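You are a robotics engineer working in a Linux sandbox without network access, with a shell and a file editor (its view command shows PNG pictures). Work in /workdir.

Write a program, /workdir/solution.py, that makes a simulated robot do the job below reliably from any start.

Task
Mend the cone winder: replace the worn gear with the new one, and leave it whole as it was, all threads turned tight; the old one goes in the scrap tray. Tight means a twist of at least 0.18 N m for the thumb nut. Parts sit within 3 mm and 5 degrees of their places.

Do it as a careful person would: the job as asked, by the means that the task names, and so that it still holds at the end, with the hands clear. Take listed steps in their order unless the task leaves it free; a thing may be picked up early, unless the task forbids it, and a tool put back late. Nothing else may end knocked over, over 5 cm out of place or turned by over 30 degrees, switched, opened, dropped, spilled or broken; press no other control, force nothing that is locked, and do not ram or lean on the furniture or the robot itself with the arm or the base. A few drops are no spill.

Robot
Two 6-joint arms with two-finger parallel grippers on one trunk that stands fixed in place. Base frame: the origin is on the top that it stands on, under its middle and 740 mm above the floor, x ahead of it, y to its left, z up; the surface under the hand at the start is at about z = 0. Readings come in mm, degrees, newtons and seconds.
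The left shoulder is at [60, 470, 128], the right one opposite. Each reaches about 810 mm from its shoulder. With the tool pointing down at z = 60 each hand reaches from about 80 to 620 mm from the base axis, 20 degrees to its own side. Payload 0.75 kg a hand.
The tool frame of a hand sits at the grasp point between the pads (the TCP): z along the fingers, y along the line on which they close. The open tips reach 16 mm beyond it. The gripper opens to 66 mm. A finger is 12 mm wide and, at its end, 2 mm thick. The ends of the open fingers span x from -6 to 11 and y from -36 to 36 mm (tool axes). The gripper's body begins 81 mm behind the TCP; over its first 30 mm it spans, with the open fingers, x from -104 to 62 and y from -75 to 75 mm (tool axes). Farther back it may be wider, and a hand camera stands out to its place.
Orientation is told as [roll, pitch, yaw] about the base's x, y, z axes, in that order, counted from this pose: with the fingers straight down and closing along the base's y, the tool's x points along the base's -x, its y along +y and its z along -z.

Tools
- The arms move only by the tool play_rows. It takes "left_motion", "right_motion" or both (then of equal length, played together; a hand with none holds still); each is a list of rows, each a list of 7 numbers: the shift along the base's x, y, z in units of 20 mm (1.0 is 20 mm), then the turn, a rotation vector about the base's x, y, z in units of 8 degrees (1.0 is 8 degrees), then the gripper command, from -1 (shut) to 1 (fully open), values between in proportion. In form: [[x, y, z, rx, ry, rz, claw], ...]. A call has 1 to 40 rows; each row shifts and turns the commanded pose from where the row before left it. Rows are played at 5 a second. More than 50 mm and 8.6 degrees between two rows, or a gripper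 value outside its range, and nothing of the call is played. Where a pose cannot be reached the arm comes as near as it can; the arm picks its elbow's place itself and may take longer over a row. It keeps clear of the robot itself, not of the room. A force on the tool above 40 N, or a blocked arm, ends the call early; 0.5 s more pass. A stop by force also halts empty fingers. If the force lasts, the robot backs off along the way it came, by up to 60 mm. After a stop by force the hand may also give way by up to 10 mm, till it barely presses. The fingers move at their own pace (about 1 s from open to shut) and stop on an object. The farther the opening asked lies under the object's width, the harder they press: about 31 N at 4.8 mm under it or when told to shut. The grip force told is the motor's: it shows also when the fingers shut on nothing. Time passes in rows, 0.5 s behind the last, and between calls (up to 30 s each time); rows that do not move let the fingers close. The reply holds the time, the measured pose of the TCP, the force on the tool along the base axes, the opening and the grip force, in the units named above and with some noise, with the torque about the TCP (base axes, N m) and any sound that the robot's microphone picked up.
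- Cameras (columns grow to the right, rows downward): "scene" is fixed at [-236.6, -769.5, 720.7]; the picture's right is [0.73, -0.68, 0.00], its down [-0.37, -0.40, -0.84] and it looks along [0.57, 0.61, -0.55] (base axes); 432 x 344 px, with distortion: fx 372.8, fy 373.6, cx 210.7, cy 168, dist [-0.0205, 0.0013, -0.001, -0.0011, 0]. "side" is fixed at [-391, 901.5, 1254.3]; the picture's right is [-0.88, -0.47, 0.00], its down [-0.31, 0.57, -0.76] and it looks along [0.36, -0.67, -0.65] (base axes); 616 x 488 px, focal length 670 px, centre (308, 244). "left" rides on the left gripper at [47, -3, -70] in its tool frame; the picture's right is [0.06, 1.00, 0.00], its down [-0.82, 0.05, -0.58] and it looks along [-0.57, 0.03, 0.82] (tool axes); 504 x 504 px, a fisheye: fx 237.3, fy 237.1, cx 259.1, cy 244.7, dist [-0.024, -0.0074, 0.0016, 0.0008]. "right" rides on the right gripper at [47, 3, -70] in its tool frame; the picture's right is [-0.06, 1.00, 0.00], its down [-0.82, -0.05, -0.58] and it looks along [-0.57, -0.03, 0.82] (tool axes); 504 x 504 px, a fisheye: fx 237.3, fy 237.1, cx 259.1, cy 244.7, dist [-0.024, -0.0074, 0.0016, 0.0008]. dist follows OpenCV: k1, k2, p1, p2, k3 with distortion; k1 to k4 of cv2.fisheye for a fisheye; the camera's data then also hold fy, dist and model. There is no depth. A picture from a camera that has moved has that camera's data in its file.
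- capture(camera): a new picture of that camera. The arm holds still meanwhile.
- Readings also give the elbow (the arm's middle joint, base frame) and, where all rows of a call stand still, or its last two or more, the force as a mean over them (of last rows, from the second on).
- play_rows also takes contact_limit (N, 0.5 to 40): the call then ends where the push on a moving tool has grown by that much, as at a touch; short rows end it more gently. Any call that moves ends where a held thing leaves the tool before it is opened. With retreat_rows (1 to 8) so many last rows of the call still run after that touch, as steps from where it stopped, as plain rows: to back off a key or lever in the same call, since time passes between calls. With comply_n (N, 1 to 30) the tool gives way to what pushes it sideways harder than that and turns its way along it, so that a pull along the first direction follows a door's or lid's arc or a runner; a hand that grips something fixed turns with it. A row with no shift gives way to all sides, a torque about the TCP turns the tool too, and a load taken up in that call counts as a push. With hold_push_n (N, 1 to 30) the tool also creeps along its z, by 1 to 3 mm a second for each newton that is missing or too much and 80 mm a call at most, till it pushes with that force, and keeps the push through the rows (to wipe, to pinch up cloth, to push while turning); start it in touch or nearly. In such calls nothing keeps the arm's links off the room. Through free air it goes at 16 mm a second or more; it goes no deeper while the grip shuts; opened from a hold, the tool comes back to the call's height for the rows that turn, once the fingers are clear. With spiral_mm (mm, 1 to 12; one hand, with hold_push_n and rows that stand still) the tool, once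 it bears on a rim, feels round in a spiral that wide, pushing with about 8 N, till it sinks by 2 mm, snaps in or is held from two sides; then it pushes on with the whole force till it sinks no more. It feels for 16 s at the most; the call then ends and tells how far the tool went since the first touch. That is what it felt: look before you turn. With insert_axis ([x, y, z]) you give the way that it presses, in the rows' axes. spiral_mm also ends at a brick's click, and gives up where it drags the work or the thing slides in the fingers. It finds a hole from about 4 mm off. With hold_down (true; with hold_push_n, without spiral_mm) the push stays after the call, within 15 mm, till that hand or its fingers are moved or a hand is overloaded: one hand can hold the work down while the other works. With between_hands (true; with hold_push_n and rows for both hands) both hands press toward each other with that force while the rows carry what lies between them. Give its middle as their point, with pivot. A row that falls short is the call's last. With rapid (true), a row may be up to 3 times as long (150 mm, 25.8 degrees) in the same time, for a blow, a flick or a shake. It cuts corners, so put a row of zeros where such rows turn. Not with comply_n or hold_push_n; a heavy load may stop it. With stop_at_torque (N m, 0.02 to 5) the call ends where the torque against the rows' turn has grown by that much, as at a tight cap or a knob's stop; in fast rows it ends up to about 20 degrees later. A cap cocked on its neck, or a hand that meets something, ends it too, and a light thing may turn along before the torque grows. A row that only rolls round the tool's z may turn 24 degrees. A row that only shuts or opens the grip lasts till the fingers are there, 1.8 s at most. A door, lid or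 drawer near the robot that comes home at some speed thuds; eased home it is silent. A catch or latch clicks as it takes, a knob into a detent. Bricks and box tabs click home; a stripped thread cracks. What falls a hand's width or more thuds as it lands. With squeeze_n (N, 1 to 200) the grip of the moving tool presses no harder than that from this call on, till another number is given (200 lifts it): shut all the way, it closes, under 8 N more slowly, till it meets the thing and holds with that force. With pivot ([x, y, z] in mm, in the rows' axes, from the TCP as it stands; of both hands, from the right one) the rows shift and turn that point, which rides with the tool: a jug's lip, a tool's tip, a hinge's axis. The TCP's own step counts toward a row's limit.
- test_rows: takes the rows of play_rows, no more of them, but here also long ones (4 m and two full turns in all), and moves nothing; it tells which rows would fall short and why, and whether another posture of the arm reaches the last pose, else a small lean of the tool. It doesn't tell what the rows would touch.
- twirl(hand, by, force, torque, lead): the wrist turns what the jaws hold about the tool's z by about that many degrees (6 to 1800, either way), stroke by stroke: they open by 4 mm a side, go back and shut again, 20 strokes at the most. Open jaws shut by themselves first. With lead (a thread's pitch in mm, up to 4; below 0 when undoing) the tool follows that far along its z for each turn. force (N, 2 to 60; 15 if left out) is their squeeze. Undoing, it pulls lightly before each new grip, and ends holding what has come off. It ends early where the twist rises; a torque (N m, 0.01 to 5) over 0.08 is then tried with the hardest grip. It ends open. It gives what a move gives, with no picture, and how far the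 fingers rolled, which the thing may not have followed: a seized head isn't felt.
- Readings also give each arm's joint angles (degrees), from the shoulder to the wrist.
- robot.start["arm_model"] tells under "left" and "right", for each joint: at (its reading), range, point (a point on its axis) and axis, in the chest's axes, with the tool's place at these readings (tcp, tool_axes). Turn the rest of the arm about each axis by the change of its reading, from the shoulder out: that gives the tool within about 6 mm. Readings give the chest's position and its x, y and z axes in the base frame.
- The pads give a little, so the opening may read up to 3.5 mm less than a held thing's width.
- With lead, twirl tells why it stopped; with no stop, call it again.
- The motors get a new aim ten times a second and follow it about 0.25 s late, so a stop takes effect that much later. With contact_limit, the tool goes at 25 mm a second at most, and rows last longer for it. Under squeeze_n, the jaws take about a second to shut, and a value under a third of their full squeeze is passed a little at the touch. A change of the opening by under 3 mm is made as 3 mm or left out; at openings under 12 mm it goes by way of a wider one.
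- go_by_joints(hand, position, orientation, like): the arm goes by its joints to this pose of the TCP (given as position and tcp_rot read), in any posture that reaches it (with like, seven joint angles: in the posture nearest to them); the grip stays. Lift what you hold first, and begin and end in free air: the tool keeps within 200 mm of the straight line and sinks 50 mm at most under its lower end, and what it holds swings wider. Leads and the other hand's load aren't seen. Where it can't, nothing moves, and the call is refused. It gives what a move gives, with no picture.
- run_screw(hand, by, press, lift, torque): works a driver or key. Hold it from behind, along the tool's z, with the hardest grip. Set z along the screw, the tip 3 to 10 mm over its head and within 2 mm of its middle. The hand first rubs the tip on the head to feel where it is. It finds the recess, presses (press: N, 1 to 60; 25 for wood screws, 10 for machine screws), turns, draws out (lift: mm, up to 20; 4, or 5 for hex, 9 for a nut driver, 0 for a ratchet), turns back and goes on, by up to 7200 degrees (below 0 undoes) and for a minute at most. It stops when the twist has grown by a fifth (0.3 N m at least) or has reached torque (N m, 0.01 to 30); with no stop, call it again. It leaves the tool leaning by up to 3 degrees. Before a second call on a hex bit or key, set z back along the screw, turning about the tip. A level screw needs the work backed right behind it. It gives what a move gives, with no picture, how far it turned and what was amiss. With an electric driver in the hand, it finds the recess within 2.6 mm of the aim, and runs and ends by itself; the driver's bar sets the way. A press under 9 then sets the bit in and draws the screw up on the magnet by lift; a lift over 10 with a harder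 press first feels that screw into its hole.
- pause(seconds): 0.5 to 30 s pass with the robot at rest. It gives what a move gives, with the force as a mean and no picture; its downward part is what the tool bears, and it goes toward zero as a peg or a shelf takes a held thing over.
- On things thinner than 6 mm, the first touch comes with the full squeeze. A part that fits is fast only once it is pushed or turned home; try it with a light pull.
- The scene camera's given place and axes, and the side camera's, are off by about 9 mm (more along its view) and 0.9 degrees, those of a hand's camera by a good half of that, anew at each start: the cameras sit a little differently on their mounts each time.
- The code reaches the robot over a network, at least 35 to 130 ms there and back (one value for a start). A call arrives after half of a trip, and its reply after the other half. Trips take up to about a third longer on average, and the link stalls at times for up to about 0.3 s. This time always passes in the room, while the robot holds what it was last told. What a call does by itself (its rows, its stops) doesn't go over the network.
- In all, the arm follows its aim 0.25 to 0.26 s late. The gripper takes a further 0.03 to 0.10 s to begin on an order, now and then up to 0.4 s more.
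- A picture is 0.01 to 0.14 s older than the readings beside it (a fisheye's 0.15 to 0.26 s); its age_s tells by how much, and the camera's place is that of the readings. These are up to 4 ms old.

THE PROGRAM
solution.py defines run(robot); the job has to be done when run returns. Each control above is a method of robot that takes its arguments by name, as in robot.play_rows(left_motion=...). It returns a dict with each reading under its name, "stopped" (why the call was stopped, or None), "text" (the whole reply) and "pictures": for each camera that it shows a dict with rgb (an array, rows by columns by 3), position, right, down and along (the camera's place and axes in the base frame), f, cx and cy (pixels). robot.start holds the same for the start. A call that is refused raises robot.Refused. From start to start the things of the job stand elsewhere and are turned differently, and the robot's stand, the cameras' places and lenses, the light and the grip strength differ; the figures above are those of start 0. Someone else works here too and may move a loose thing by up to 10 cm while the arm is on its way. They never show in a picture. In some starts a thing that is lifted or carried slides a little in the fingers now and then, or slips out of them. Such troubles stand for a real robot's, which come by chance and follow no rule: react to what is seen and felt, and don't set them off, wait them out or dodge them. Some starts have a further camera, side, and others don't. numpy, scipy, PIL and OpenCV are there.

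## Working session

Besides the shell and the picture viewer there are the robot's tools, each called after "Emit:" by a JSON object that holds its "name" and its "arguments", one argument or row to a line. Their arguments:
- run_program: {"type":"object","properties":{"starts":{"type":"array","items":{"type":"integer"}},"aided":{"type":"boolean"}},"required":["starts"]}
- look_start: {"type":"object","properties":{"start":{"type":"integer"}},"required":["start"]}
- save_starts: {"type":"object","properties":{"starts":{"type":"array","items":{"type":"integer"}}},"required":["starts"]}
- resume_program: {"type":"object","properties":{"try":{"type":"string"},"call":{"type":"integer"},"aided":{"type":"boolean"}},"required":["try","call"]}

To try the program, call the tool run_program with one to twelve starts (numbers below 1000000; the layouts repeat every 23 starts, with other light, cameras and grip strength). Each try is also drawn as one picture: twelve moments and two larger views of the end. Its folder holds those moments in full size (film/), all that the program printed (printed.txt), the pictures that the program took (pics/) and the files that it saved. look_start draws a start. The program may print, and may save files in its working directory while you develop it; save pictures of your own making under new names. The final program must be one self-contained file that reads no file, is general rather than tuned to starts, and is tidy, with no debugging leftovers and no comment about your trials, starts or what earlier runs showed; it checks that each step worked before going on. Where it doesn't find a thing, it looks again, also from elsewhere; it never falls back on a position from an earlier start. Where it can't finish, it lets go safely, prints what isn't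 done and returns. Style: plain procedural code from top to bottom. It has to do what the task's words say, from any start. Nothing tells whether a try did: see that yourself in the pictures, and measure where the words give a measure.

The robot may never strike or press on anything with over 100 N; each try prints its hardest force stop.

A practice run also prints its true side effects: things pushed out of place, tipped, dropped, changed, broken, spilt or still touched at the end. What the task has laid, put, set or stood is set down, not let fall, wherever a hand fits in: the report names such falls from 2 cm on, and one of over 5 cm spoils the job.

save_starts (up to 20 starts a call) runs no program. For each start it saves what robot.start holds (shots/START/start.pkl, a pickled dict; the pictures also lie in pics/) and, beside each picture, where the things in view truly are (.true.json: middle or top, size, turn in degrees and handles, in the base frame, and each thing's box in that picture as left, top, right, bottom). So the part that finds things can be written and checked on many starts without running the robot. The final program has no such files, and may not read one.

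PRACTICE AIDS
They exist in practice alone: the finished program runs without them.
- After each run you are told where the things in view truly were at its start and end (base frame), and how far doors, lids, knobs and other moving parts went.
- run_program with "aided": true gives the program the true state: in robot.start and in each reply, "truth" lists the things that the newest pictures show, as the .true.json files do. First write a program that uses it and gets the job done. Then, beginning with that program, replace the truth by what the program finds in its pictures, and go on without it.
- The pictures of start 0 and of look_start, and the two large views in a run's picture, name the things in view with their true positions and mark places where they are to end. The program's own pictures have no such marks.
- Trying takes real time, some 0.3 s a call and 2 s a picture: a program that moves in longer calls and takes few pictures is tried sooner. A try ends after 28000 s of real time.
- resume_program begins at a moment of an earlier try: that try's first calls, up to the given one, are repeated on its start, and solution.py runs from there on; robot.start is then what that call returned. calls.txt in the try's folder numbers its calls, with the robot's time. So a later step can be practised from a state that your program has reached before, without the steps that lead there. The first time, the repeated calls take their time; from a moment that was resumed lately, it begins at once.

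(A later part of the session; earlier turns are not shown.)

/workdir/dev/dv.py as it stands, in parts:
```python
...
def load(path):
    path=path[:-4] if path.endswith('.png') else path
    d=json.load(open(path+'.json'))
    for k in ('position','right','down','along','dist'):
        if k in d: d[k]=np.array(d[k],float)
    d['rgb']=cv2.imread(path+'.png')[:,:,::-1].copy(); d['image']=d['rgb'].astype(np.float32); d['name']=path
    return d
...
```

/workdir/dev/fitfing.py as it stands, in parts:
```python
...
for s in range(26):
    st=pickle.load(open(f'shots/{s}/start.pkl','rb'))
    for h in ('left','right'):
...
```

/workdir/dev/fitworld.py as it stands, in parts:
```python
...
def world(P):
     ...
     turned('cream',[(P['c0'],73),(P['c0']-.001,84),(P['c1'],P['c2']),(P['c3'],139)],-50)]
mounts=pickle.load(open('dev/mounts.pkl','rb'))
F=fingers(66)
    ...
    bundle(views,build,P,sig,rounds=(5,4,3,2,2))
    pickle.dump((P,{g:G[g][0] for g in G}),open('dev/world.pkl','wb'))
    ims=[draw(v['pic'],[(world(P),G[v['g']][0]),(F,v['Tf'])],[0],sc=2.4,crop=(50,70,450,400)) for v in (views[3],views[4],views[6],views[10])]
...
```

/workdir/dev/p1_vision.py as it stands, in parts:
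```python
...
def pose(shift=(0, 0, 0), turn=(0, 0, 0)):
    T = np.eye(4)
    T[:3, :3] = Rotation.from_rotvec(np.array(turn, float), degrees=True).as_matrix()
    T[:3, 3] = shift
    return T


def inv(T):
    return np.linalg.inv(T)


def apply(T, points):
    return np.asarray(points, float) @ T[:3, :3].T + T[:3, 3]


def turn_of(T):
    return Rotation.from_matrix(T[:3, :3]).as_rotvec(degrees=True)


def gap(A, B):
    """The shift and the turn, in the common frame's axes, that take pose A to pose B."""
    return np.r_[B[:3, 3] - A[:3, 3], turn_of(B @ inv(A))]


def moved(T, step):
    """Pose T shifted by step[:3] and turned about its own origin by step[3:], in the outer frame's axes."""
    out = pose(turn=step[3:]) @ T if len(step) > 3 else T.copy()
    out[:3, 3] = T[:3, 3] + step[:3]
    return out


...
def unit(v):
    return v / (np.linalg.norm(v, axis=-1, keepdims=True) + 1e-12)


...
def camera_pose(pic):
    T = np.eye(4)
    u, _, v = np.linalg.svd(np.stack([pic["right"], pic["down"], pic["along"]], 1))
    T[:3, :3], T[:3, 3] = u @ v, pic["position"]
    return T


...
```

View /workdir/v/a.png

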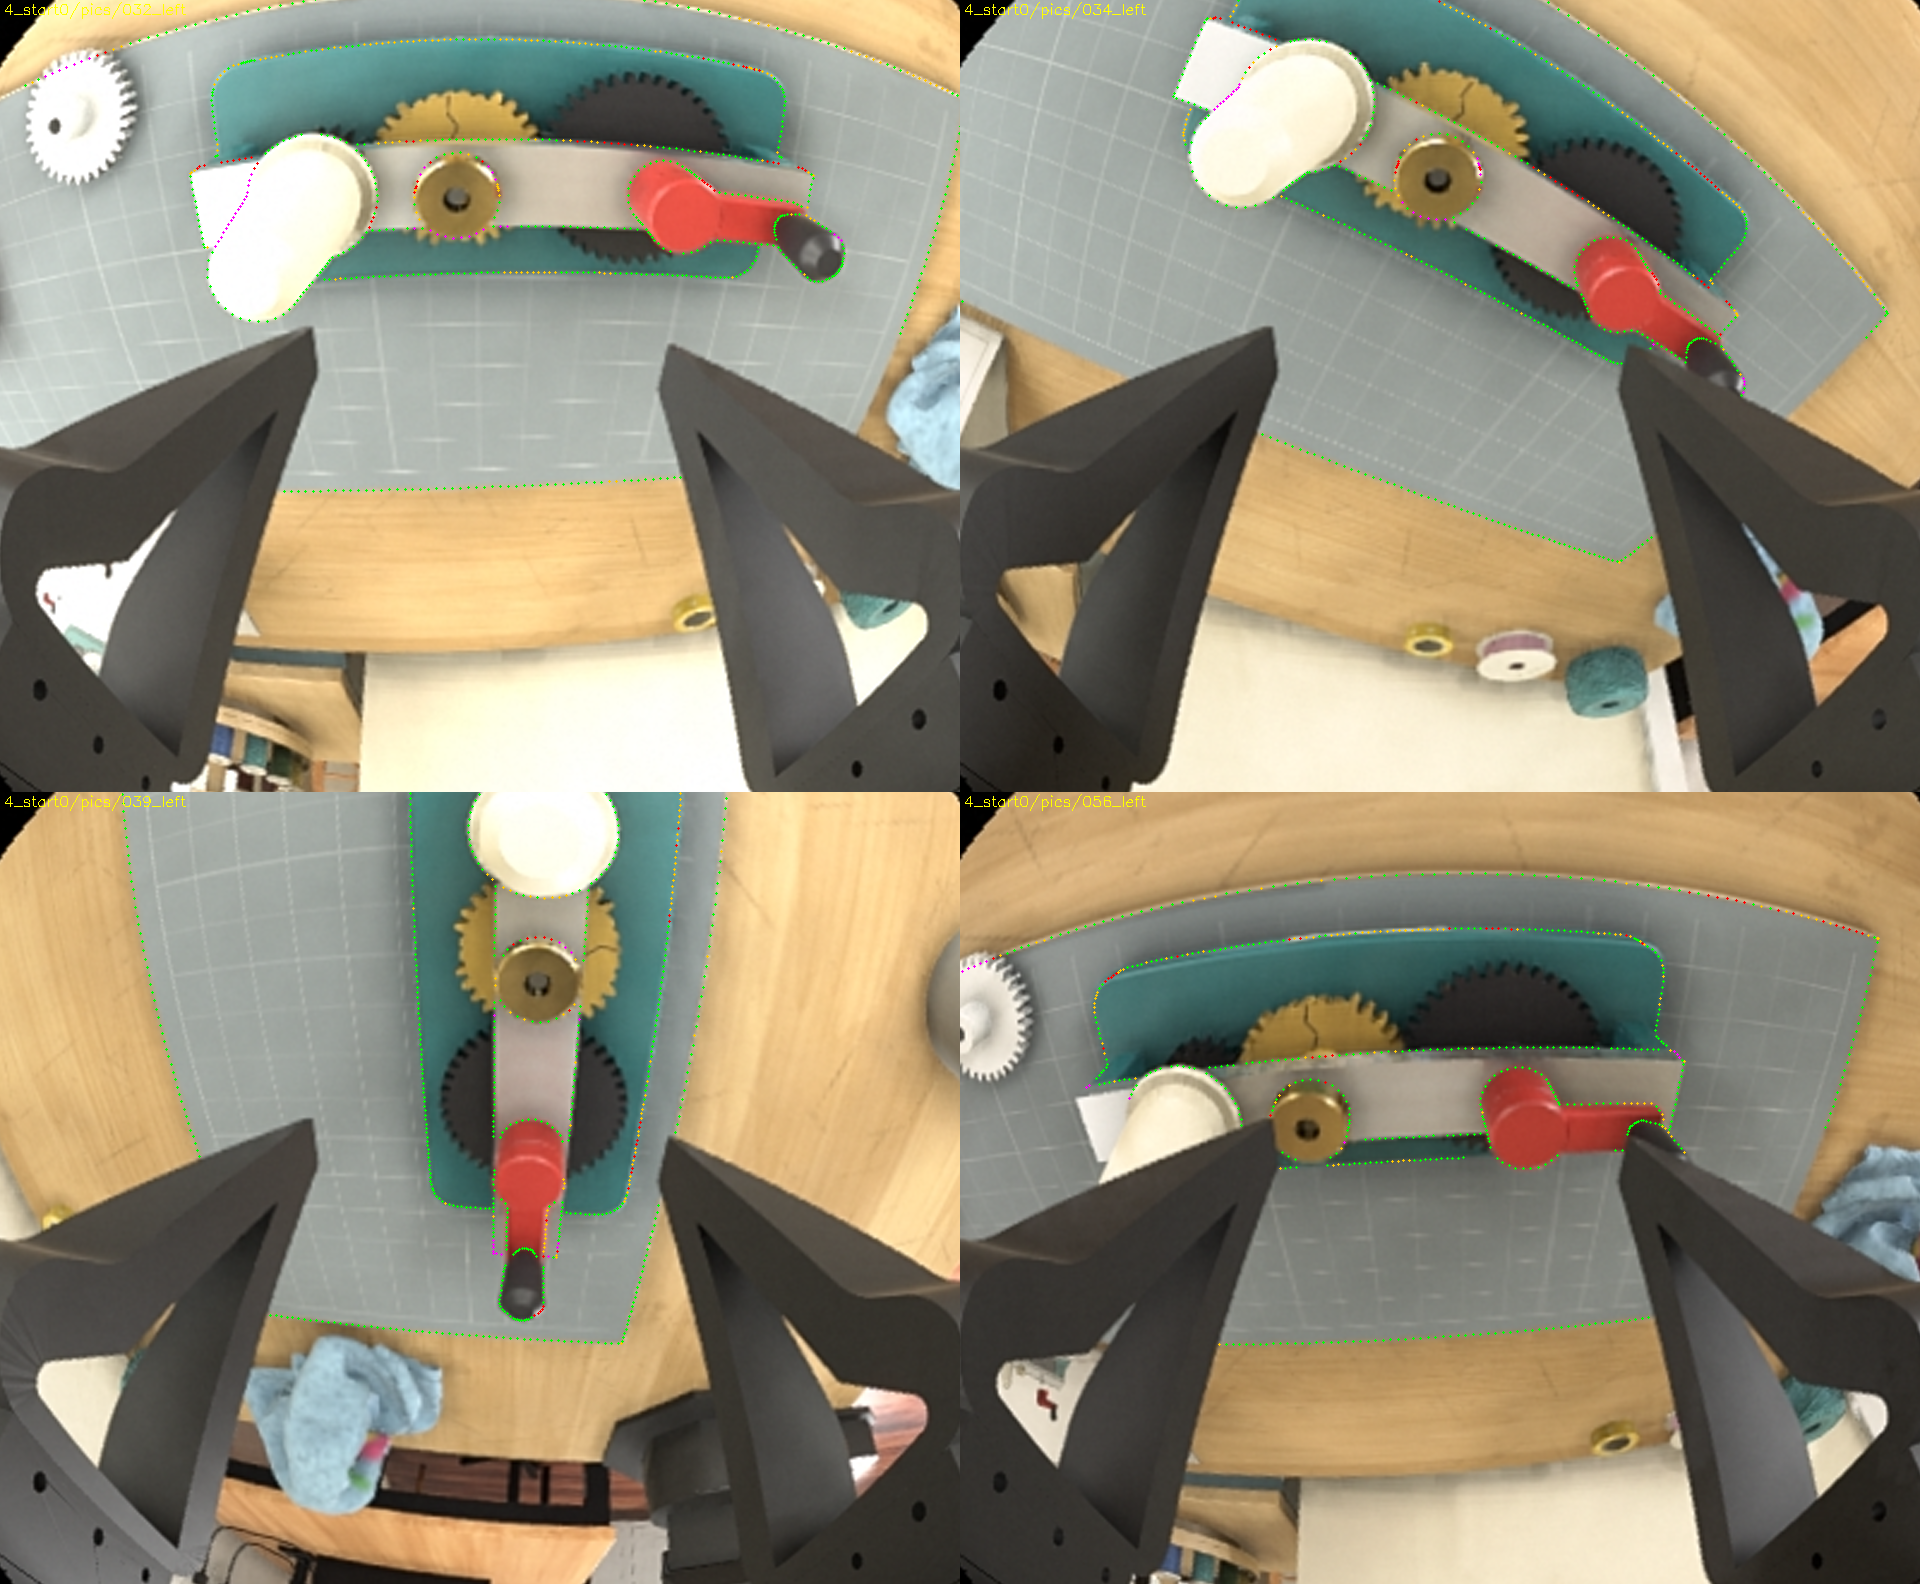

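```bash
cd /workdir; cat > dev/kin.py <<'E'
from dv import *
import pickle
R0=np.diag([-1.,1,-1])
def tool(r,h):
    T=np.eye(4);T[:3,:3]=Rotation.from_euler('xyz',r[h+'_tcp_rot'],degrees=True).as_matrix()@R0;T[:3,3]=r[h+'_position'];return T
J6=[0,1,3,4,5,6]
def armof(st,h):
    m=st['arm_model'][h]; c=np.array([0,0,128.])
    T=np.eye(4); u,_,v=np.linalg.svd(np.array(m['tool_axes']).T); T[:3,:3]=u@v; T[:3,3]=m['tcp']+c
    return dict(at=np.array(m['at'])[J6],pt=np.array(m['point'])[J6]+c,ax=unit(np.array(m['axis'])[J6]),T=T)
def fk(a,q):
    T=np.eye(4);J=np.zeros((6,6));pts=[]
    for j in range(6):
        ax=T[:3,:3]@a['ax'][j]; p=apply(T,a['pt'][j]); pts.append((ax,p))
        T=T@pose(a['pt'][j])@pose(turn=a['ax'][j]*(q[j]-a['at'][j]))@pose(-a['pt'][j])
    T=T@a['T']
    for j,(ax,p) in enumerate(pts): J[:,j]=np.r_[np.cross(ax,T[:3,3]-p)*np.pi/180,ax]
    return T,J,pts
def ik(a,T,q):
    q=np.array(q,float)
    for i in range(20):
        A,J,_=fk(a,q); d=np.linalg.solve(J,gap(A,T)); q+=d*min(1,20/np.abs(d).max()) if np.abs(d).max()>0 else 0
        if np.abs(d).max()<1e-4: break
    return q
def nominal():
    out={}
    for h in ('left','right'):
        Ms=[inv(tool(pickle.load(open(f'/workdir/shots/{s}/start.pkl','rb')),h))@camera_pose(load(f'/workdir/shots/{s}/pics/000_{h}')) for s in range(26)]
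        out[h]=moved(Ms[0],np.mean([gap(Ms[0],M) for M in Ms],0))
    return out
E
python3 - <<'E'
import sys;sys.path.insert(0,'dev')
from kin import *
N=nominal()
for h in N: print(h,N[h][:3,3],turn_of(N[h]))
mounts=pickle.load(open('dev/mounts.pkl','rb')); P,G=pickle.load(open('dev/world.pkl','rb'))
for f,T in G.items():
    s=int(f.split('start')[1][0]);h='left' if 'left' in f else 'right'
    st=pickle.load(open(f'shots/{s}/start.pkl','rb'));a=armof(st,h)
    rd=camera_pose(load(f))@inv(N[h]); tr=pose((255,10,0))@inv(T)@inv(mounts[s,h])
    q=ik(a,rd,a['at']); qt=ik(a,tr,q)
    print(f[7:].replace('pics/','')[:-4].ljust(19),q.round(0),qt-q,gap(rd,tr))
E
```

```text
left [ 47.04  -2.96 -70.32] [-28.08 -26.45  83.63]
right [ 46.97   3.03 -69.71] [-26.86 -28.54  90.22]
3_start0/043_left   [ 87.  33.  76. -27.  70.  96.] [ 1.29  0.37  0.83 -6.08  1.15 -1.4 ] [ 6.53  3.11  2.24  3.13 -5.81 -4.06]
3_start0/045_left   [76. 21. 75. -0. 85. 76.] [ 1.61  1.39 -0.83 -6.08  1.47 -1.8 ] [ 8.    2.62 -5.42  3.4  -5.32 -4.05]
3_start0/047_left   [ 59.  30.  56.  18. 102.  62.] [  3.38   6.48 -10.86  -5.71   5.76   0.73] [ -0.46 -16.64  -6.24   4.13  -4.49  -3.62]
4_start0/032_left   [67. 29. 56. -0. 95. 67.] [ 1.39  1.57 -1.88 -5.32  2.6  -1.91] [ 5.21  3.94 -2.87  4.19 -3.97 -2.66]
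4_start0/034_left   [67. 29. 56. -1. 95. 97.] [ 1.34  1.95 -2.66 -5.19  3.04 -1.98] [ 5.61  2.82 -1.95  4.18 -3.81 -2.63]
4_start0/037_left   [ 68.  30.  55.  -1.  96. 127.] [ 1.28  2.16 -3.07 -5.12  3.33 -2.07] [ 5.88  2.6  -1.53  4.23 -3.7  -2.56]
4_start0/039_left   [ 68.  31.  53.  -1.  98. 157.] [ 1.12  2.34 -3.44 -5.    3.54 -2.13] [ 6.72  2.66 -1.34  4.19 -3.53 -2.4 ]
4_start0/042_left   [67. 31. 55. -0. 95. 67.] [ 1.37  1.47 -1.74 -5.3   2.53 -1.97] [ 5.08  4.23 -2.66  4.13 -3.93 -2.83]
4_start0/049_left   [67. 31. 56. -0. 94. 67.] [ 1.39  1.56 -1.92 -5.29  2.64 -1.92] [ 5.01  3.95 -2.56  4.16 -3.9  -2.86]
4_start0/054_left   [ 60.  50.  17.  10. 117.  65.] [ 1.29  2.4  -2.51 -4.95  3.83 -1.3 ] [ -0.     8.05 -11.25   5.35  -2.28  -1.12]
4_start0/056_left   [71. 19. 74. -0. 88. 71.] [ 1.27  1.19 -1.27 -5.17  2.28 -2.03] [ 6.95  4.38 -1.57  3.81 -4.06 -3.46]
4_start0/087_right  [68. 35. 47. -0. 98. 68.] [ 1.73 -0.75  1.94 -1.52 -3.49  0.76] [-7.44  9.5  -3.05  1.61 -2.24  0.82]
4_start0/090_right  [68. 35. 47. -0. 98. 38.] [ 1.65 -1.06  2.48 -1.47 -3.79  0.69] [-7.26  8.59 -3.09  1.69 -2.21  0.82]
4_start0/092_right  [68. 35. 47.  1. 98.  8.] [ 1.51 -0.92  2.15 -1.38 -3.53  0.52] [-6.29  8.33 -2.71  1.64 -2.1   0.8 ]
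4_start0/094_right  [ 68.  35.  46.   1.  99. -22.] [ 1.4  -0.93  2.19 -1.3  -3.52  0.36] [-5.61  7.99 -2.88  1.63 -2.03  0.84]
4_start0/097_right  [68. 35. 47. -0. 98. 68.] [ 1.74 -0.71  1.92 -1.56 -3.54  0.81] [-7.4   9.72 -3.37  1.62 -2.29  0.81]
4_start0/104_right  [68. 37. 47. -1. 98. 68.] [ 1.73 -0.7   1.88 -1.55 -3.46  0.76] [-7.48  9.47 -3.28  1.59 -2.28  0.89]
4_start0/106_right  [ 66.  51.  17.   3. 113.  67.] [ 1.64 -3.2   6.09 -1.65 -6.03  0.4 ] [-6.67 11.39  0.73  2.31 -2.55  0.41]
4_start0/109_right  [61. 21. 71.  3. 91. 61.] [ 1.82 -0.66  1.47 -1.46 -3.2   0.96] [-5.92  8.76 -2.82  1.36 -2.43  0.77]
4_start0/111_right  [77. 20. 72. -6. 87. 77.] [ 1.95  0.19  0.28 -1.5  -2.4   1.11] [-8.67 10.36 -2.21  1.7  -1.85  1.19]
4_start5/032_left   [67. 29. 56. -0. 94. 67.] [-0.69  0.13 -0.13  1.16  1.18  0.2 ] [ 0.38  4.08 -0.42  0.64  1.53  0.78]
4_start5/034_left   [68. 29. 56. -1. 95. 97.] [-0.75  0.3  -0.42  1.27  1.21  0.18] [ 0.9   3.25 -0.36  0.51  1.58  0.82]
4_start5/037_left   [ 68.  30.  55.  -1.  96. 127.] [-0.83  0.32 -0.51  1.33  1.18  0.11] [ 1.49  3.09 -0.1   0.4   1.6   0.82]
4_start5/039_left   [ 68.  31.  53.  -1.  98. 157.] [-0.87  0.34 -0.57  1.26  1.11  0.09] [2.27 2.98 0.03 0.33 1.49 0.83]
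4_start5/042_left   [68. 31. 56. -0. 94. 68.] [-0.72  0.1  -0.05  1.19  1.13  0.14] [ 0.55  4.26 -0.49  0.64  1.55  0.8 ]
4_start5/044_left   [67. 31. 56.  0. 94. 22.] [-0.78 -0.11  0.34  1.06  1.    0.06] [ 0.99  5.49 -0.59  0.72  1.46  0.76]
4_start5/049_left   [67. 31. 56. -0. 95. 67.] [-0.68  0.1  -0.03  1.14  1.13  0.2 ] [ 0.33  4.21 -0.61  0.66  1.51  0.81]
4_start5/052_left   [56. 29. 58.  8. 99. 58.] [-0.74  0.42 -0.61  1.24  1.53  0.18] [0.26 3.36 0.75 0.45 1.76 0.62]
4_start5/054_left   [ 60.  51.  16.  10. 117.  64.] [-0.8   1.52 -2.69  1.49  2.7   0.58] [ 1.15  5.27 -0.45  0.79  1.76  0.32]
4_start5/056_left   [71. 19. 74. -0. 88. 71.] [-0.82  0.09 -0.02  1.27  1.16  0.17] [ 0.6   4.32 -0.49  0.74  1.6   1.05]
4_start5/088_right  [68. 35. 48. -0. 98. 68.] [ 0.4   1.43 -2.21 -2.91  2.39  1.  ] [ 5.58 -3.28 -1.12 -2.54 -2.09 -1.09]
4_start5/090_right  [68. 35. 47. -0. 98. 38.] [ 0.32  1.03 -1.52 -2.8   1.98  0.93] [ 5.56 -4.16 -1.08 -2.39 -2.04 -1.06]
4_start5/092_right  [68. 35. 47.  0. 98.  8.] [ 0.21  1.05 -1.63 -2.75  2.06  0.84] [ 6.37 -4.48 -0.83 -2.39 -1.98 -1.06]
4_start5/095_right  [ 68.  35.  46.   1.  99. -22.] [ 0.11  1.07 -1.73 -2.63  2.12  0.73] [ 6.72 -4.63 -0.56 -2.33 -1.87 -1.03]
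4_start5/097_right  [68. 35. 47.  0. 98. 68.] [ 0.45  1.39 -2.17 -2.89  2.34  1.05] [ 5.06 -3.08 -1.08 -2.51 -2.09 -1.05]
4_start5/100_right  [ 68.  35.  46.  -1.  99. 113.] [ 0.43  2.25 -3.68 -2.88  3.27  1.02] [ 5.65 -1.73 -0.91 -2.73 -2.   -1.16]
4_start5/105_right  [68. 36. 47. -0. 98. 68.] [ 0.45  1.4  -2.11 -2.97  2.27  1.08] [ 5.36 -3.06 -1.33 -2.52 -2.22 -1.06]
4_start5/107_right  [ 66.  52.  14.   4. 115.  67.] [ 0.58  1.59 -0.89 -2.87  2.62  1.38] [  0.82  -7.14 -10.51  -4.22  -1.18  -1.8 ]
4_start5/109_right  [61. 23. 69.  4. 92. 61.] [ 0.44  1.21 -1.7  -2.87  2.1   1.18] [ 5.57 -3.43 -0.99 -2.89 -1.79 -0.58]
4_start5/111_right  [77. 21. 71. -6. 88. 77.] [ 0.18  1.04 -1.45 -2.7   2.18  0.76] [ 7.41 -3.12  0.36 -2.23 -2.28 -0.75]
```

```bash
cd /workdir
cat > dev/e3.py <<'E'
import pickle
def run(robot):
    LOG=[]
    st=robot.start
    for h,p in (('left',(330,60,120)),('right',(330,-60,120))):
        a=armof(st,h); C=tool(st,h); last=[st]
        def to(T,n,tail=0,tag=''):
            nonlocal C
            d=gap(C,T); rows=[list(d[:3]/n/20)+list(d[3:]/n/8)+[1]]*n+[[0]*6+[1]]*tail
            r=robot.play_rows(**{h+'_motion':rows}); C=T; last[0]=r
            LOG.append((h,tag,C,{k:v for k,v in r.items() if k not in('pictures','text')}))
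        home=C.copy()
        T0=np.eye(4);T0[:3,:3]=R0;T0[:3,3]=p
        to(T0,12,2)
        q0=ik(a,T0,a['at'])
        for amp in list(np.arange(0,2.01,0.25))+list(np.arange(1.75,-2.01,-0.25))+list(np.arange(-1.75,2.01,0.25)):
            to(fk(a,q0+amp*np.array([1,1,-1,1,1,1]))[0],1,0,'tri')
        for i in range(3): to(C,10,0,'rest')
        for n in (1,2,4,10):
            for amp in (-2,2): to(fk(a,q0+amp*np.array([1,1,-1,1,1,1]))[0],n+1,0,'jump%d'%n); to(C,3,0,'rest')
        to(moved(home,np.array([0,100 if h=='left' else -100,0.])),12)
    pickle.dump((LOG,{k:v for k,v in st.items() if k!='pictures'}),open('log.pkl','wb'))
E
(cat dev/p1_vision.py; sed -n '3,/^def nominal/p' dev/kin.py | head -n -1; cat dev/e3.py) > solution.py
```

```text
(no output)
```

Emit:
{"name": "run_program", "arguments": {
  "starts": [0,7]
}}

```text
start 0: the program ran to its end; ended at 144 s after 124 calls; force stops 0; side effects: none; picture: runs/005_start0/film.png
truly, at the start (base frame, mm): drive gear middle [255.0, 82.0, 58.0], turned -90.0 degrees; spindle gear middle [255.0, -40.0, 58.0], turned -90.0 degrees; new gear middle [208.0, -172.0, 23.0], turned -121.0 degrees; bridge plate middle [255.0, 30.0, 62.0], turned -90.0 degrees; thumb nut middle [255.0, 10.0, 75.0], turned -90.0 degrees; winding head middle [255.0, -40.0, 104.0], turned -90.0 degrees; winder crank middle [255.0, 99.0, 96.0], turned -90.0 degrees; worn gear middle [255.0, 10.0, 44.0], turned -84.0 degrees; scrap tray top [270.0, -340.0, 15.0], turned -90.0 degrees; cone winder base middle [255.0, 30.0, 44.0], turned -90.0 degrees; cone winder project board middle [320.0, -70.0, 6.0], turned -90.0 degrees; scrap tray middle [270.0, -340.0, 22.0], turned -90.0 degrees; cone winder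 leaflet middle [574.0, -405.0, 133.0], turned -90.0 degrees; paper tape roll middle [650.0, 220.0, 8.0], turned -90.0 degrees; blue t-shirt middle [422.0, 421.0, 34.0], its own corners (two of the hem, then the upper outer ends) [[422.0, 352.0, 2.0], [422.0, 409.0, 1.0], [516.0, 450.0, 1.0], [340.0, 362.0, 5.0]], the middle of its top edge [427.0, 512.0, 2.0], 21% lying open; ribbon reel middle [640.0, 315.0, 11.0], turned -20.0 degrees
truly, at the end (base frame, mm): drive gear middle [255.0, 82.0, 58.0], turned -90.0 degrees; spindle gear middle [255.0, -40.0, 58.0], turned -90.0 degrees; new gear middle [208.0, -172.0, 23.0], turned -121.0 degrees; bridge plate middle [255.0, 30.0, 62.0], turned -90.0 degrees; thumb nut middle [255.0, 10.0, 75.0], turned -90.0 degrees; winding head middle [255.0, -40.0, 104.0], turned -90.0 degrees; winder crank middle [255.0, 99.0, 96.0], turned -90.0 degrees; worn gear middle [255.0, 10.0, 44.0], turned -84.0 degrees; scrap tray top [270.0, -340.0, 15.0], turned -90.0 degrees; scrap tray middle [270.0, -340.0, 22.0], turned -90.0 degrees; cone winder base middle [255.0, 30.0, 44.0], turned -90.0 degrees; cone winder project board middle [320.0, -70.0, 6.0], turned -90.0 degrees; blue t-shirt middle [422.0, 421.0, 34.0], its own corners (two of the hem, then the upper outer ends) [[422.0, 352.0, 2.0], [422.0, 409.0, 1.0], [516.0, 450.0, 1.0], [340.0, 362.0, 5.0]], the middle of its top edge [427.0, 512.0, 2.0], 21% lying open; cone winder leaflet middle [574.0, -405.0, 133.0], turned -90.0 degrees; paper tape roll middle [650.0, 220.0, 8.0], turned -90.0 degrees; ribbon reel middle [640.0, 315.0, 11.0], turned -20.0 degrees

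start 7: the program ran to its end; ended at 138 s after 124 calls; force stops 0; side effects: none; picture: runs/005_start7/film.png
truly, at the start (base frame, mm): drive gear middle [255.0, 82.0, 58.0], turned -90.0 degrees; spindle gear middle [255.0, -40.0, 58.0], turned -90.0 degrees; new gear middle [168.0, -217.0, 20.0], turned -3.0 degrees; bridge plate middle [255.0, 30.0, 62.0], turned -90.0 degrees; thumb nut middle [255.0, 10.0, 75.0], turned -90.0 degrees; winding head middle [255.0, -40.0, 104.0], turned -90.0 degrees; winder crank middle [255.0, 99.0, 96.0], turned -90.0 degrees; worn gear middle [255.0, 10.0, 44.0], turned -84.0 degrees; scrap tray top [304.0, -225.0, 15.0], turned -173.0 degrees; cone winder base middle [255.0, 30.0, 44.0], turned -90.0 degrees; scrap tray middle [304.0, -225.0, 22.0], turned -173.0 degrees; cone winder project board middle [320.0, -70.0, 6.0], turned -90.0 degrees; paper tape roll middle [650.0, 220.0, 8.0], turned -90.0 degrees; cone winder leaflet middle [578.0, -417.0, 133.0], turned -90.0 degrees; blue t-shirt middle [422.0, 421.0, 34.0], its own corners (two of the hem, then the upper outer ends) [[422.0, 352.0, 2.0], [422.0, 409.0, 1.0], [516.0, 450.0, 1.0], [340.0, 362.0, 5.0]], the middle of its top edge [427.0, 512.0, 2.0], 21% lying open; ribbon reel middle [640.0, 315.0, 11.0], turned -20.0 degrees
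truly, at the end (base frame, mm): drive gear middle [255.0, 82.0, 58.0], turned -90.0 degrees; spindle gear middle [255.0, -40.0, 58.0], turned -90.0 degrees; new gear middle [168.0, -217.0, 20.0], turned -3.0 degrees; bridge plate middle [255.0, 30.0, 62.0], turned -90.0 degrees; thumb nut middle [255.0, 10.0, 75.0], turned -90.0 degrees; winding head middle [255.0, -40.0, 104.0], turned -90.0 degrees; winder crank middle [255.0, 99.0, 96.0], turned -90.0 degrees; worn gear middle [255.0, 10.0, 44.0], turned -84.0 degrees; scrap tray top [304.0, -225.0, 15.0], turned -173.0 degrees; scrap tray middle [304.0, -225.0, 22.0], turned -173.0 degrees; cone winder base middle [255.0, 30.0, 44.0], turned -90.0 degrees; blue t-shirt middle [422.0, 421.0, 34.0], its own corners (two of the hem, then the upper outer ends) [[422.0, 352.0, 2.0], [422.0, 409.0, 1.0], [516.0, 450.0, 1.0], [340.0, 362.0, 5.0]], the middle of its top edge [427.0, 512.0, 2.0], 21% lying open; cone winder project board middle [320.0, -70.0, 6.0], turned -90.0 degrees; cone winder leaflet middle [578.0, -417.0, 133.0], turned -90.0 degrees; paper tape roll middle [650.0, 220.0, 8.0], turned -90.0 degrees; ribbon reel middle [640.0, 315.0, 11.0], turned -20.0 degrees
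```

```bash
cd /workdir; ls runs/005_start0; python3 -c "import matplotlib; print(matplotlib.__version__)"; python3 - <<'E'
import sys;sys.path.insert(0,'dev')
from kin import *
im=np.full((800,1800,3),255,np.uint8)
for si,s in enumerate((0,7)):
    LOG,st=pickle.load(open(f'runs/005_start{s}/log.pkl','rb'))
    for hi,h in enumerate(('left','right')):
        a=armof(st,h); rows=[]
        for hh,tag,C,r in LOG:
            if hh!=h: continue
            q=ik(a,tool(r,h),np.array(r[h+'_joint angles'])[J6]); qc=ik(a,C,q); J=fk(a,q)[1]
            tau=(J[:3].T*180/np.pi/1000)@np.array(r[h+'_force'])+J[3:].T@np.array(r[h+'_moment'])
            rows.append((tag,q,qc,tau))
            if s==0 and h=='left' and tag!='tri': print(tag.ljust(7),qc-q,tau)
        tri=[r for r in rows if r[0]=='tri']
        for j in range(6):
            pts=[(150+300*j+(r[2][j]-tri[0][2][j])*60,100+200*(2*si+hi)-(r[2][j]-r[1][j])*80) for r in tri]
            cv2.line(im,(300*j,100+200*(2*si+hi)),(300*j+290,100+200*(2*si+hi)),(200,200,200))
            cv2.polylines(im,[np.int32(pts)],False,(255,0,0),1)
            for p in pts: cv2.circle(im,tuple(np.int32(p)),2,(0,0,255),-1)
        E=np.array([r[2]-r[1] for r in tri]);T=np.array([r[3] for r in tri])
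        print(s,h,'d',(E[-5:].mean(0)-E[20:25].mean(0))/2,'c',(E[-5:].mean(0)+E[20:25].mean(0))/2,'K',np.array([np.polyfit(E[:,j],T[:,j],1)[0] for j in range(6)]))
cv2.imwrite('v/a.png',im)
E
```

```text
calls.txt
film
film.png
log.pkl
pics
printed.txt
solution.py
        [ 0.2  -0.36 -0.31  0.14 -0.07  0.28] [-0.16 -0.44 -1.5  -0.04 -0.98 -0.01]
rest    [ 0.15  1.75 -1.88  0.07  0.86  0.02] [-0.14  0.51  1.84 -0.13  1.22 -0.01]
rest    [ 0.15  1.75 -1.88  0.07  0.86  0.02] [ 0.41  0.55  1.97  0.16  1.3  -0.  ]
rest    [ 0.15  1.75 -1.88  0.07  0.86  0.02] [-0.04  0.92  2.04 -0.12  1.16 -0.01]
jump1   [-0.24 -0.81 -0.67 -0.15  0.04 -0.18] [-0.1  -0.59 -1.7  -0.02 -1.02  0.04]
rest    [-0.23 -0.75 -0.81 -0.07  0.18 -0.19] [ 0.39 -0.24 -1.85  0.14 -1.33 -0.  ]
jump1   [ 0.35  1.57 -1.26  0.18  0.23  0.39] [ 0.08  0.64  1.62 -0.02  0.97 -0.  ]
rest    [ 0.31  1.39 -1.07  0.1   0.18  0.37] [ 0.07  0.22  1.43 -0.03  1.01 -0.02]
jump2   [-0.01 -1.14 -0.19 -0.36 -0.01  0.09] [ 0.58 -0.32 -1.68  0.23 -1.12  0.02]
rest    [ 0.01 -1.2  -0.1  -0.3  -0.11  0.1 ] [ 0.32  0.08 -1.52  0.15 -1.21  0.04]
jump2   [ 0.22  1.06 -0.8   0.27  0.33  0.26] [ 0.45  0.73  1.95  0.12  1.22 -0.01]
rest    [ 0.17  0.99 -0.7   0.26  0.31  0.21] [ 0.2   0.44  1.59  0.04  1.05 -0.02]
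jump4   [-0.33 -1.12 -0.23 -0.09 -0.19 -0.47] [-0.22 -0.57 -1.99 -0.1  -1.28 -0.01]
rest    [-0.32 -1.11 -0.28 -0.09 -0.15 -0.46] [ 0.39 -0.25 -1.96  0.16 -1.42  0.03]
jump4   [ 0.2   1.45 -1.25  0.23  0.27  0.14] [-0.38  0.92  1.96 -0.25  1.1  -0.04]
rest    [ 0.12  1.41 -1.19  0.23  0.25  0.06] [ 0.12  0.3   1.1  -0.02  0.76 -0.06]
jump10  [-0.13 -1.09 -0.62 -0.32  0.14 -0.44] [-0.03 -0.02 -1.54  0.01 -1.2   0.06]
rest    [-0.11 -1.09 -0.63 -0.32  0.14 -0.43] [ 0.5  -0.   -1.3   0.24 -1.01  0.02]
jump10  [ 0.27  1.4  -1.3   0.23  0.36  0.21] [-0.41  0.17  1.64 -0.21  1.23  0.01]
rest    [ 0.26  1.38 -1.27  0.23  0.35  0.2 ] [ 0.23  0.31  1.74  0.02  1.24 -0.02]
        [-0.09 -1.27  0.75 -0.23 -0.4  -0.19] [-0.06  0.16 -0.99  0.02 -0.94  0.01]
0 left d [ 0.14  1.47 -0.77  0.15  0.44  0.16] c [ 0.01  0.31 -1.08 -0.05  0.36 -0.08] K [-0.42  0.31 -2.32 -0.14  1.71 -0.02]
0 right d [ 0.11  1.07 -0.41  0.32  0.12  0.08] c [ 0.02 -0.27 -0.92  0.12  0.57  0.07] K [-0.38  0.44 -2.7  -0.2   0.85 -0.06]
7 left d [ 0.07  1.13 -0.44  0.29  0.17  0.04] c [-0.    0.15 -0.91  0.08  0.43  0.02] K [-0.42  0.49 -2.35 -0.14  1.54 -0.01]
7 right d [ 0.09  1.38 -0.62  0.14  0.43 -0.  ] c [-0.09 -0.21 -1.11  0.11  0.55 -0.11] K [-0.64  0.13 -1.94 -0.17  1.36 -0.04]Traceback (most recent call last):
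  File "<string>", line 1, in <module>
    import matplotlib; print(matplotlib.__version__)
    ^^^^^^^^^^^^^^^^^
ModuleNotFoundError: No module named 'matplotlib'
```

View /workdir/v/a.png

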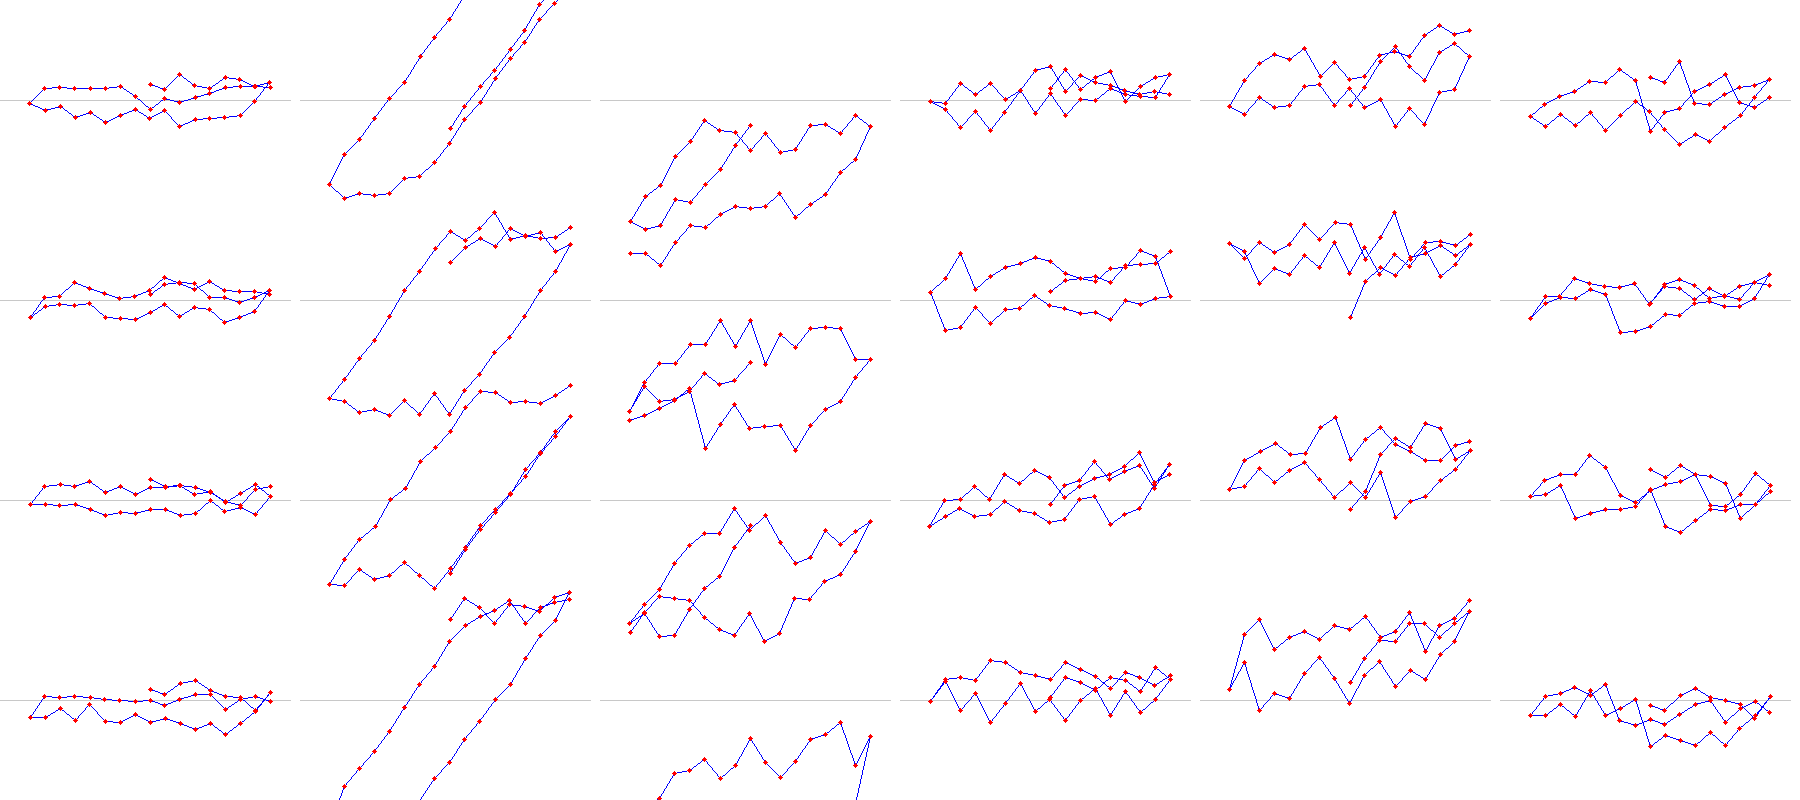

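```bash
cd /workdir; python3 - <<'E'
import sys;sys.path.insert(0,'dev')
from kin import *
LOG,st=pickle.load(open(f'runs/005_start0/log.pkl','rb'))
h='right';a=armof(st,h);prev=None
for hh,tag,C,r in LOG:
    if hh!=h or tag!='tri': continue
    q=ik(a,tool(r,h),np.array(r[h+'_joint angles'])[J6]); qc=ik(a,C,q); qr=np.array(r[h+'_joint angles'])[J6]
    if prev is not None: print((qc-prev[1])[0].round(2),q-prev[0],qr-prev[2],r[h+'_force'],r[h+'_moment'])
    prev=q,qc,qr
E
```

```text
0.25 [ 0.13  0.06 -0.03  0.11 -0.2   0.01] [ 0.1  0.   0.   0.2 -0.2  0. ] [-2.4, -5.1, -0.2] [-0.13, 0.02, 0.04]
0.25 [ 0.22  0.14 -0.2   0.23  0.08  0.18] [ 0.2  0.1  0.   0.2 -0.1  0.3] [-3.9, -4.2, -0.8] [0.02, -0.03, -0.02]
0.25 [ 0.26  0.34 -0.39  0.29  0.35  0.32] [ 0.3  0.4 -0.5  0.2  0.4  0.3] [-3.3, -5.6, -1.1] [0.08, -0.09, 0.0]
0.25 [ 0.43  0.03 -0.02  0.09  0.03  0.42] [ 0.4  0.1 -0.1  0.1  0.1  0.4] [-2.6, -4.5, -2.2] [-0.02, -0.03, -0.01]
0.25 [ 0.25  0.34 -0.16  0.24  0.19  0.21] [ 0.2  0.2 -0.1  0.3  0.2  0.1] [-3.2, -4.9, -1.2] [0.06, -0.09, 0.03]
0.25 [ 0.31  0.2  -0.22  0.04  0.15  0.31] [ 0.4  0.2 -0.1  0.   0.   0.3] [-2.0, -3.5, -0.9] [-0.04, 0.01, 0.04]
0.25 [ 0.19  0.49 -0.43  0.32  0.38  0.04] [ 0.1  0.5 -0.5  0.3  0.5  0.1] [-3.4, -5.9, -0.7] [0.04, -0.05, 0.03]
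0.25 [0.16 0.17 0.05 0.75 0.11 0.15] [ 0.2  0.3 -0.1  0.7  0.1  0.2] [-2.0, -4.7, -1.7] [0.04, -0.02, 0.0]
-0.25 [ 0.01  0.08 -0.1  -0.22  0.    0.04] [ 0.   0.   0.  -0.1  0.   0. ] [-1.2, -2.7, 0.0] [-0.02, 0.08, 0.02]
-0.25 [-0.17 -0.01  0.01 -0.18 -0.1  -0.14] [-0.2  0.   0.  -0.2  0.  -0.2] [0.6, 0.1, -0.5] [-0.08, 0.07, -0.05]
-0.25 [-0.19  0.08  0.25 -0.3  -0.61 -0.25] [-0.1  0.   0.4 -0.3 -0.8 -0.1] [1.6, 3.4, 1.4] [-0.06, 0.07, -0.01]
-0.25 [-0.42  0.01  0.   -0.01 -0.01 -0.32] [-0.5  0.   0.   0.   0.  -0.4] [0.5, 2.0, 0.3] [0.06, 0.01, -0.03]
-0.25 [-0.27 -0.07  0.26 -0.35 -0.4  -0.21] [-0.2  0.   0.1 -0.4 -0.3 -0.2] [2.2, 4.2, 1.4] [-0.06, 0.06, 0.04]
-0.25 [-0.14  0.03 -0.05 -0.23 -0.   -0.11] [-0.2  0.   0.  -0.2  0.  -0.1] [2.1, 3.6, -0.2] [-0.02, 0.07, 0.0]
-0.25 [-0.4  -0.05  0.57 -0.32 -0.59 -0.26] [-0.3  0.   0.5 -0.3 -0.5 -0.3] [3.2, 5.2, 0.8] [-0.06, 0.09, 0.0]
-0.25 [-0.15  0.06 -0.07 -0.28  0.08 -0.1 ] [-0.2  0.   0.  -0.3  0.  -0.1] [3.6, 5.7, 0.4] [-0.03, 0.04, -0.02]
-0.25 [-0.16 -0.52  0.81 -0.37 -0.64 -0.19] [-0.2 -0.4  0.7 -0.4 -0.7 -0.2] [3.5, 5.1, 0.1] [-0.06, 0.04, -0.06]
-0.25 [-0.26  0.01 -0.13 -0.09  0.07 -0.24] [-0.3 -0.1  0.   0.   0.  -0.2] [1.6, 3.6, -0.6] [0.04, 0.05, 0.01]
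-0.25 [-0.27 -0.42  0.42 -0.23 -0.4  -0.72] [-0.2 -0.4  0.4 -0.3 -0.4 -0.7] [3.6, 6.4, 2.1] [-0.08, 0.08, 0.0]
-0.25 [-0.42 -0.07  0.01 -0.09 -0.01 -0.3 ] [-0.4  0.   0.   0.   0.  -0.4] [3.5, 4.7, 0.1] [0.02, -0.02, -0.02]
-0.25 [-0.23 -0.33  0.24 -0.44 -0.34 -0.15] [-0.3 -0.4  0.3 -0.5 -0.3 -0.1] [3.7, 5.6, 1.7] [-0.05, 0.07, 0.01]
-0.25 [-0.26 -0.21  0.26 -0.   -0.06 -0.26] [-0.2 -0.2  0.2  0.   0.  -0.3] [3.6, 5.4, 0.9] [-0.05, 0.05, 0.01]
-0.25 [-0.22 -0.39  0.63 -0.22 -0.64 -0.18] [-0.2 -0.3  0.6 -0.2 -0.7 -0.1] [2.9, 5.4, 0.5] [-0.09, 0.08, -0.02]
-0.25 [-0.11 -0.28  0.25 -0.72 -0.35 -0.07] [-0.1 -0.4  0.3 -0.8 -0.3 -0.1] [3.3, 5.6, 1.4] [-0.05, 0.07, -0.03]
0.25 [-0.    0.01 -0.03  0.07  0.43 -0.02] [0.  0.  0.  0.1 0.4 0. ] [1.0, 0.1, -2.1] [0.05, -0.09, -0.01]
0.25 [ 0.24 -0.02  0.05 -0.06  0.06  0.25] [0.2 0.  0.  0.  0.1 0.2] [-0.3, -0.8, -1.6] [0.03, -0.04, 0.0]
0.25 [ 0.07  0.03 -0.15  0.7   0.37  0.03] [0.1 0.  0.  0.6 0.2 0.1] [-1.1, -1.5, -1.4] [0.07, -0.07, 0.02]
0.25 [ 0.33 -0.04 -0.04  0.08  0.15  0.31] [ 0.3  0.  -0.2  0.2  0.3  0.2] [-1.6, -3.0, -0.9] [0.07, -0.07, 0.0]
0.25 [ 0.31 -0.07  0.06  0.14 -0.01  0.29] [0.3 0.  0.  0.1 0.  0.4] [-1.4, -3.2, -2.2] [0.06, -0.06, 0.03]
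0.25 [ 0.31  0.01 -0.56  0.2   0.45  0.26] [ 0.3  0.  -0.6  0.2  0.5  0.2] [-2.6, -3.8, -2.3] [0.06, -0.13, 0.02]
0.25 [ 0.23 -0.04 -0.24  0.17  0.04  0.2 ] [ 0.2  0.  -0.2  0.2  0.1  0.2] [-2.7, -4.5, -2.3] [0.06, -0.09, 0.04]
0.25 [ 0.17  0.04 -0.22  0.31  0.27  0.52] [ 0.2  0.  -0.2  0.3  0.2  0.6] [-3.0, -5.1, -1.7] [0.06, -0.09, 0.01]
0.25 [ 0.09  0.36 -0.55  0.4   0.69  0.02] [ 0.1  0.3 -0.6  0.3  0.7  0. ] [-2.8, -3.9, -0.6] [0.08, -0.03, 0.01]
0.25 [ 0.33  0.11 -0.    0.31 -0.02  0.28] [0.3 0.1 0.  0.4 0.  0.3] [-3.8, -4.8, -1.2] [0.01, 0.0, 0.02]
0.25 [ 0.32  0.04  0.05  0.23 -0.07  0.38] [0.3 0.1 0.  0.2 0.  0.3] [-2.7, -4.6, -1.8] [0.03, -0.06, 0.02]
0.25 [ 0.16  0.59 -1.    0.32  0.84  0.12] [ 0.2  0.5 -0.8  0.3  0.6  0.2] [-2.4, -4.3, -1.5] [0.04, -0.09, -0.02]
0.25 [ 0.35  0.2  -0.1   0.04  0.03  0.34] [ 0.4  0.2 -0.1  0.   0.1  0.3] [-2.0, -4.1, -0.7] [0.0, 0.0, -0.01]
0.25 [ 0.27  0.28 -0.15  0.24  0.25  0.13] [ 0.2  0.3 -0.2  0.3  0.3  0.2] [-3.3, -4.6, -1.8] [0.08, -0.09, 0.04]
0.25 [ 0.24  0.24 -0.16  0.24  0.3   0.21] [ 0.2  0.3 -0.2  0.3  0.3  0.1] [-2.2, -5.2, -0.6] [0.07, -0.06, 0.04]
0.25 [ 0.29  0.13 -0.19  0.09  0.11  0.28] [ 0.4  0.1 -0.1  0.   0.1  0.3] [-2.8, -4.1, -0.7] [0.02, -0.07, -0.01]
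```

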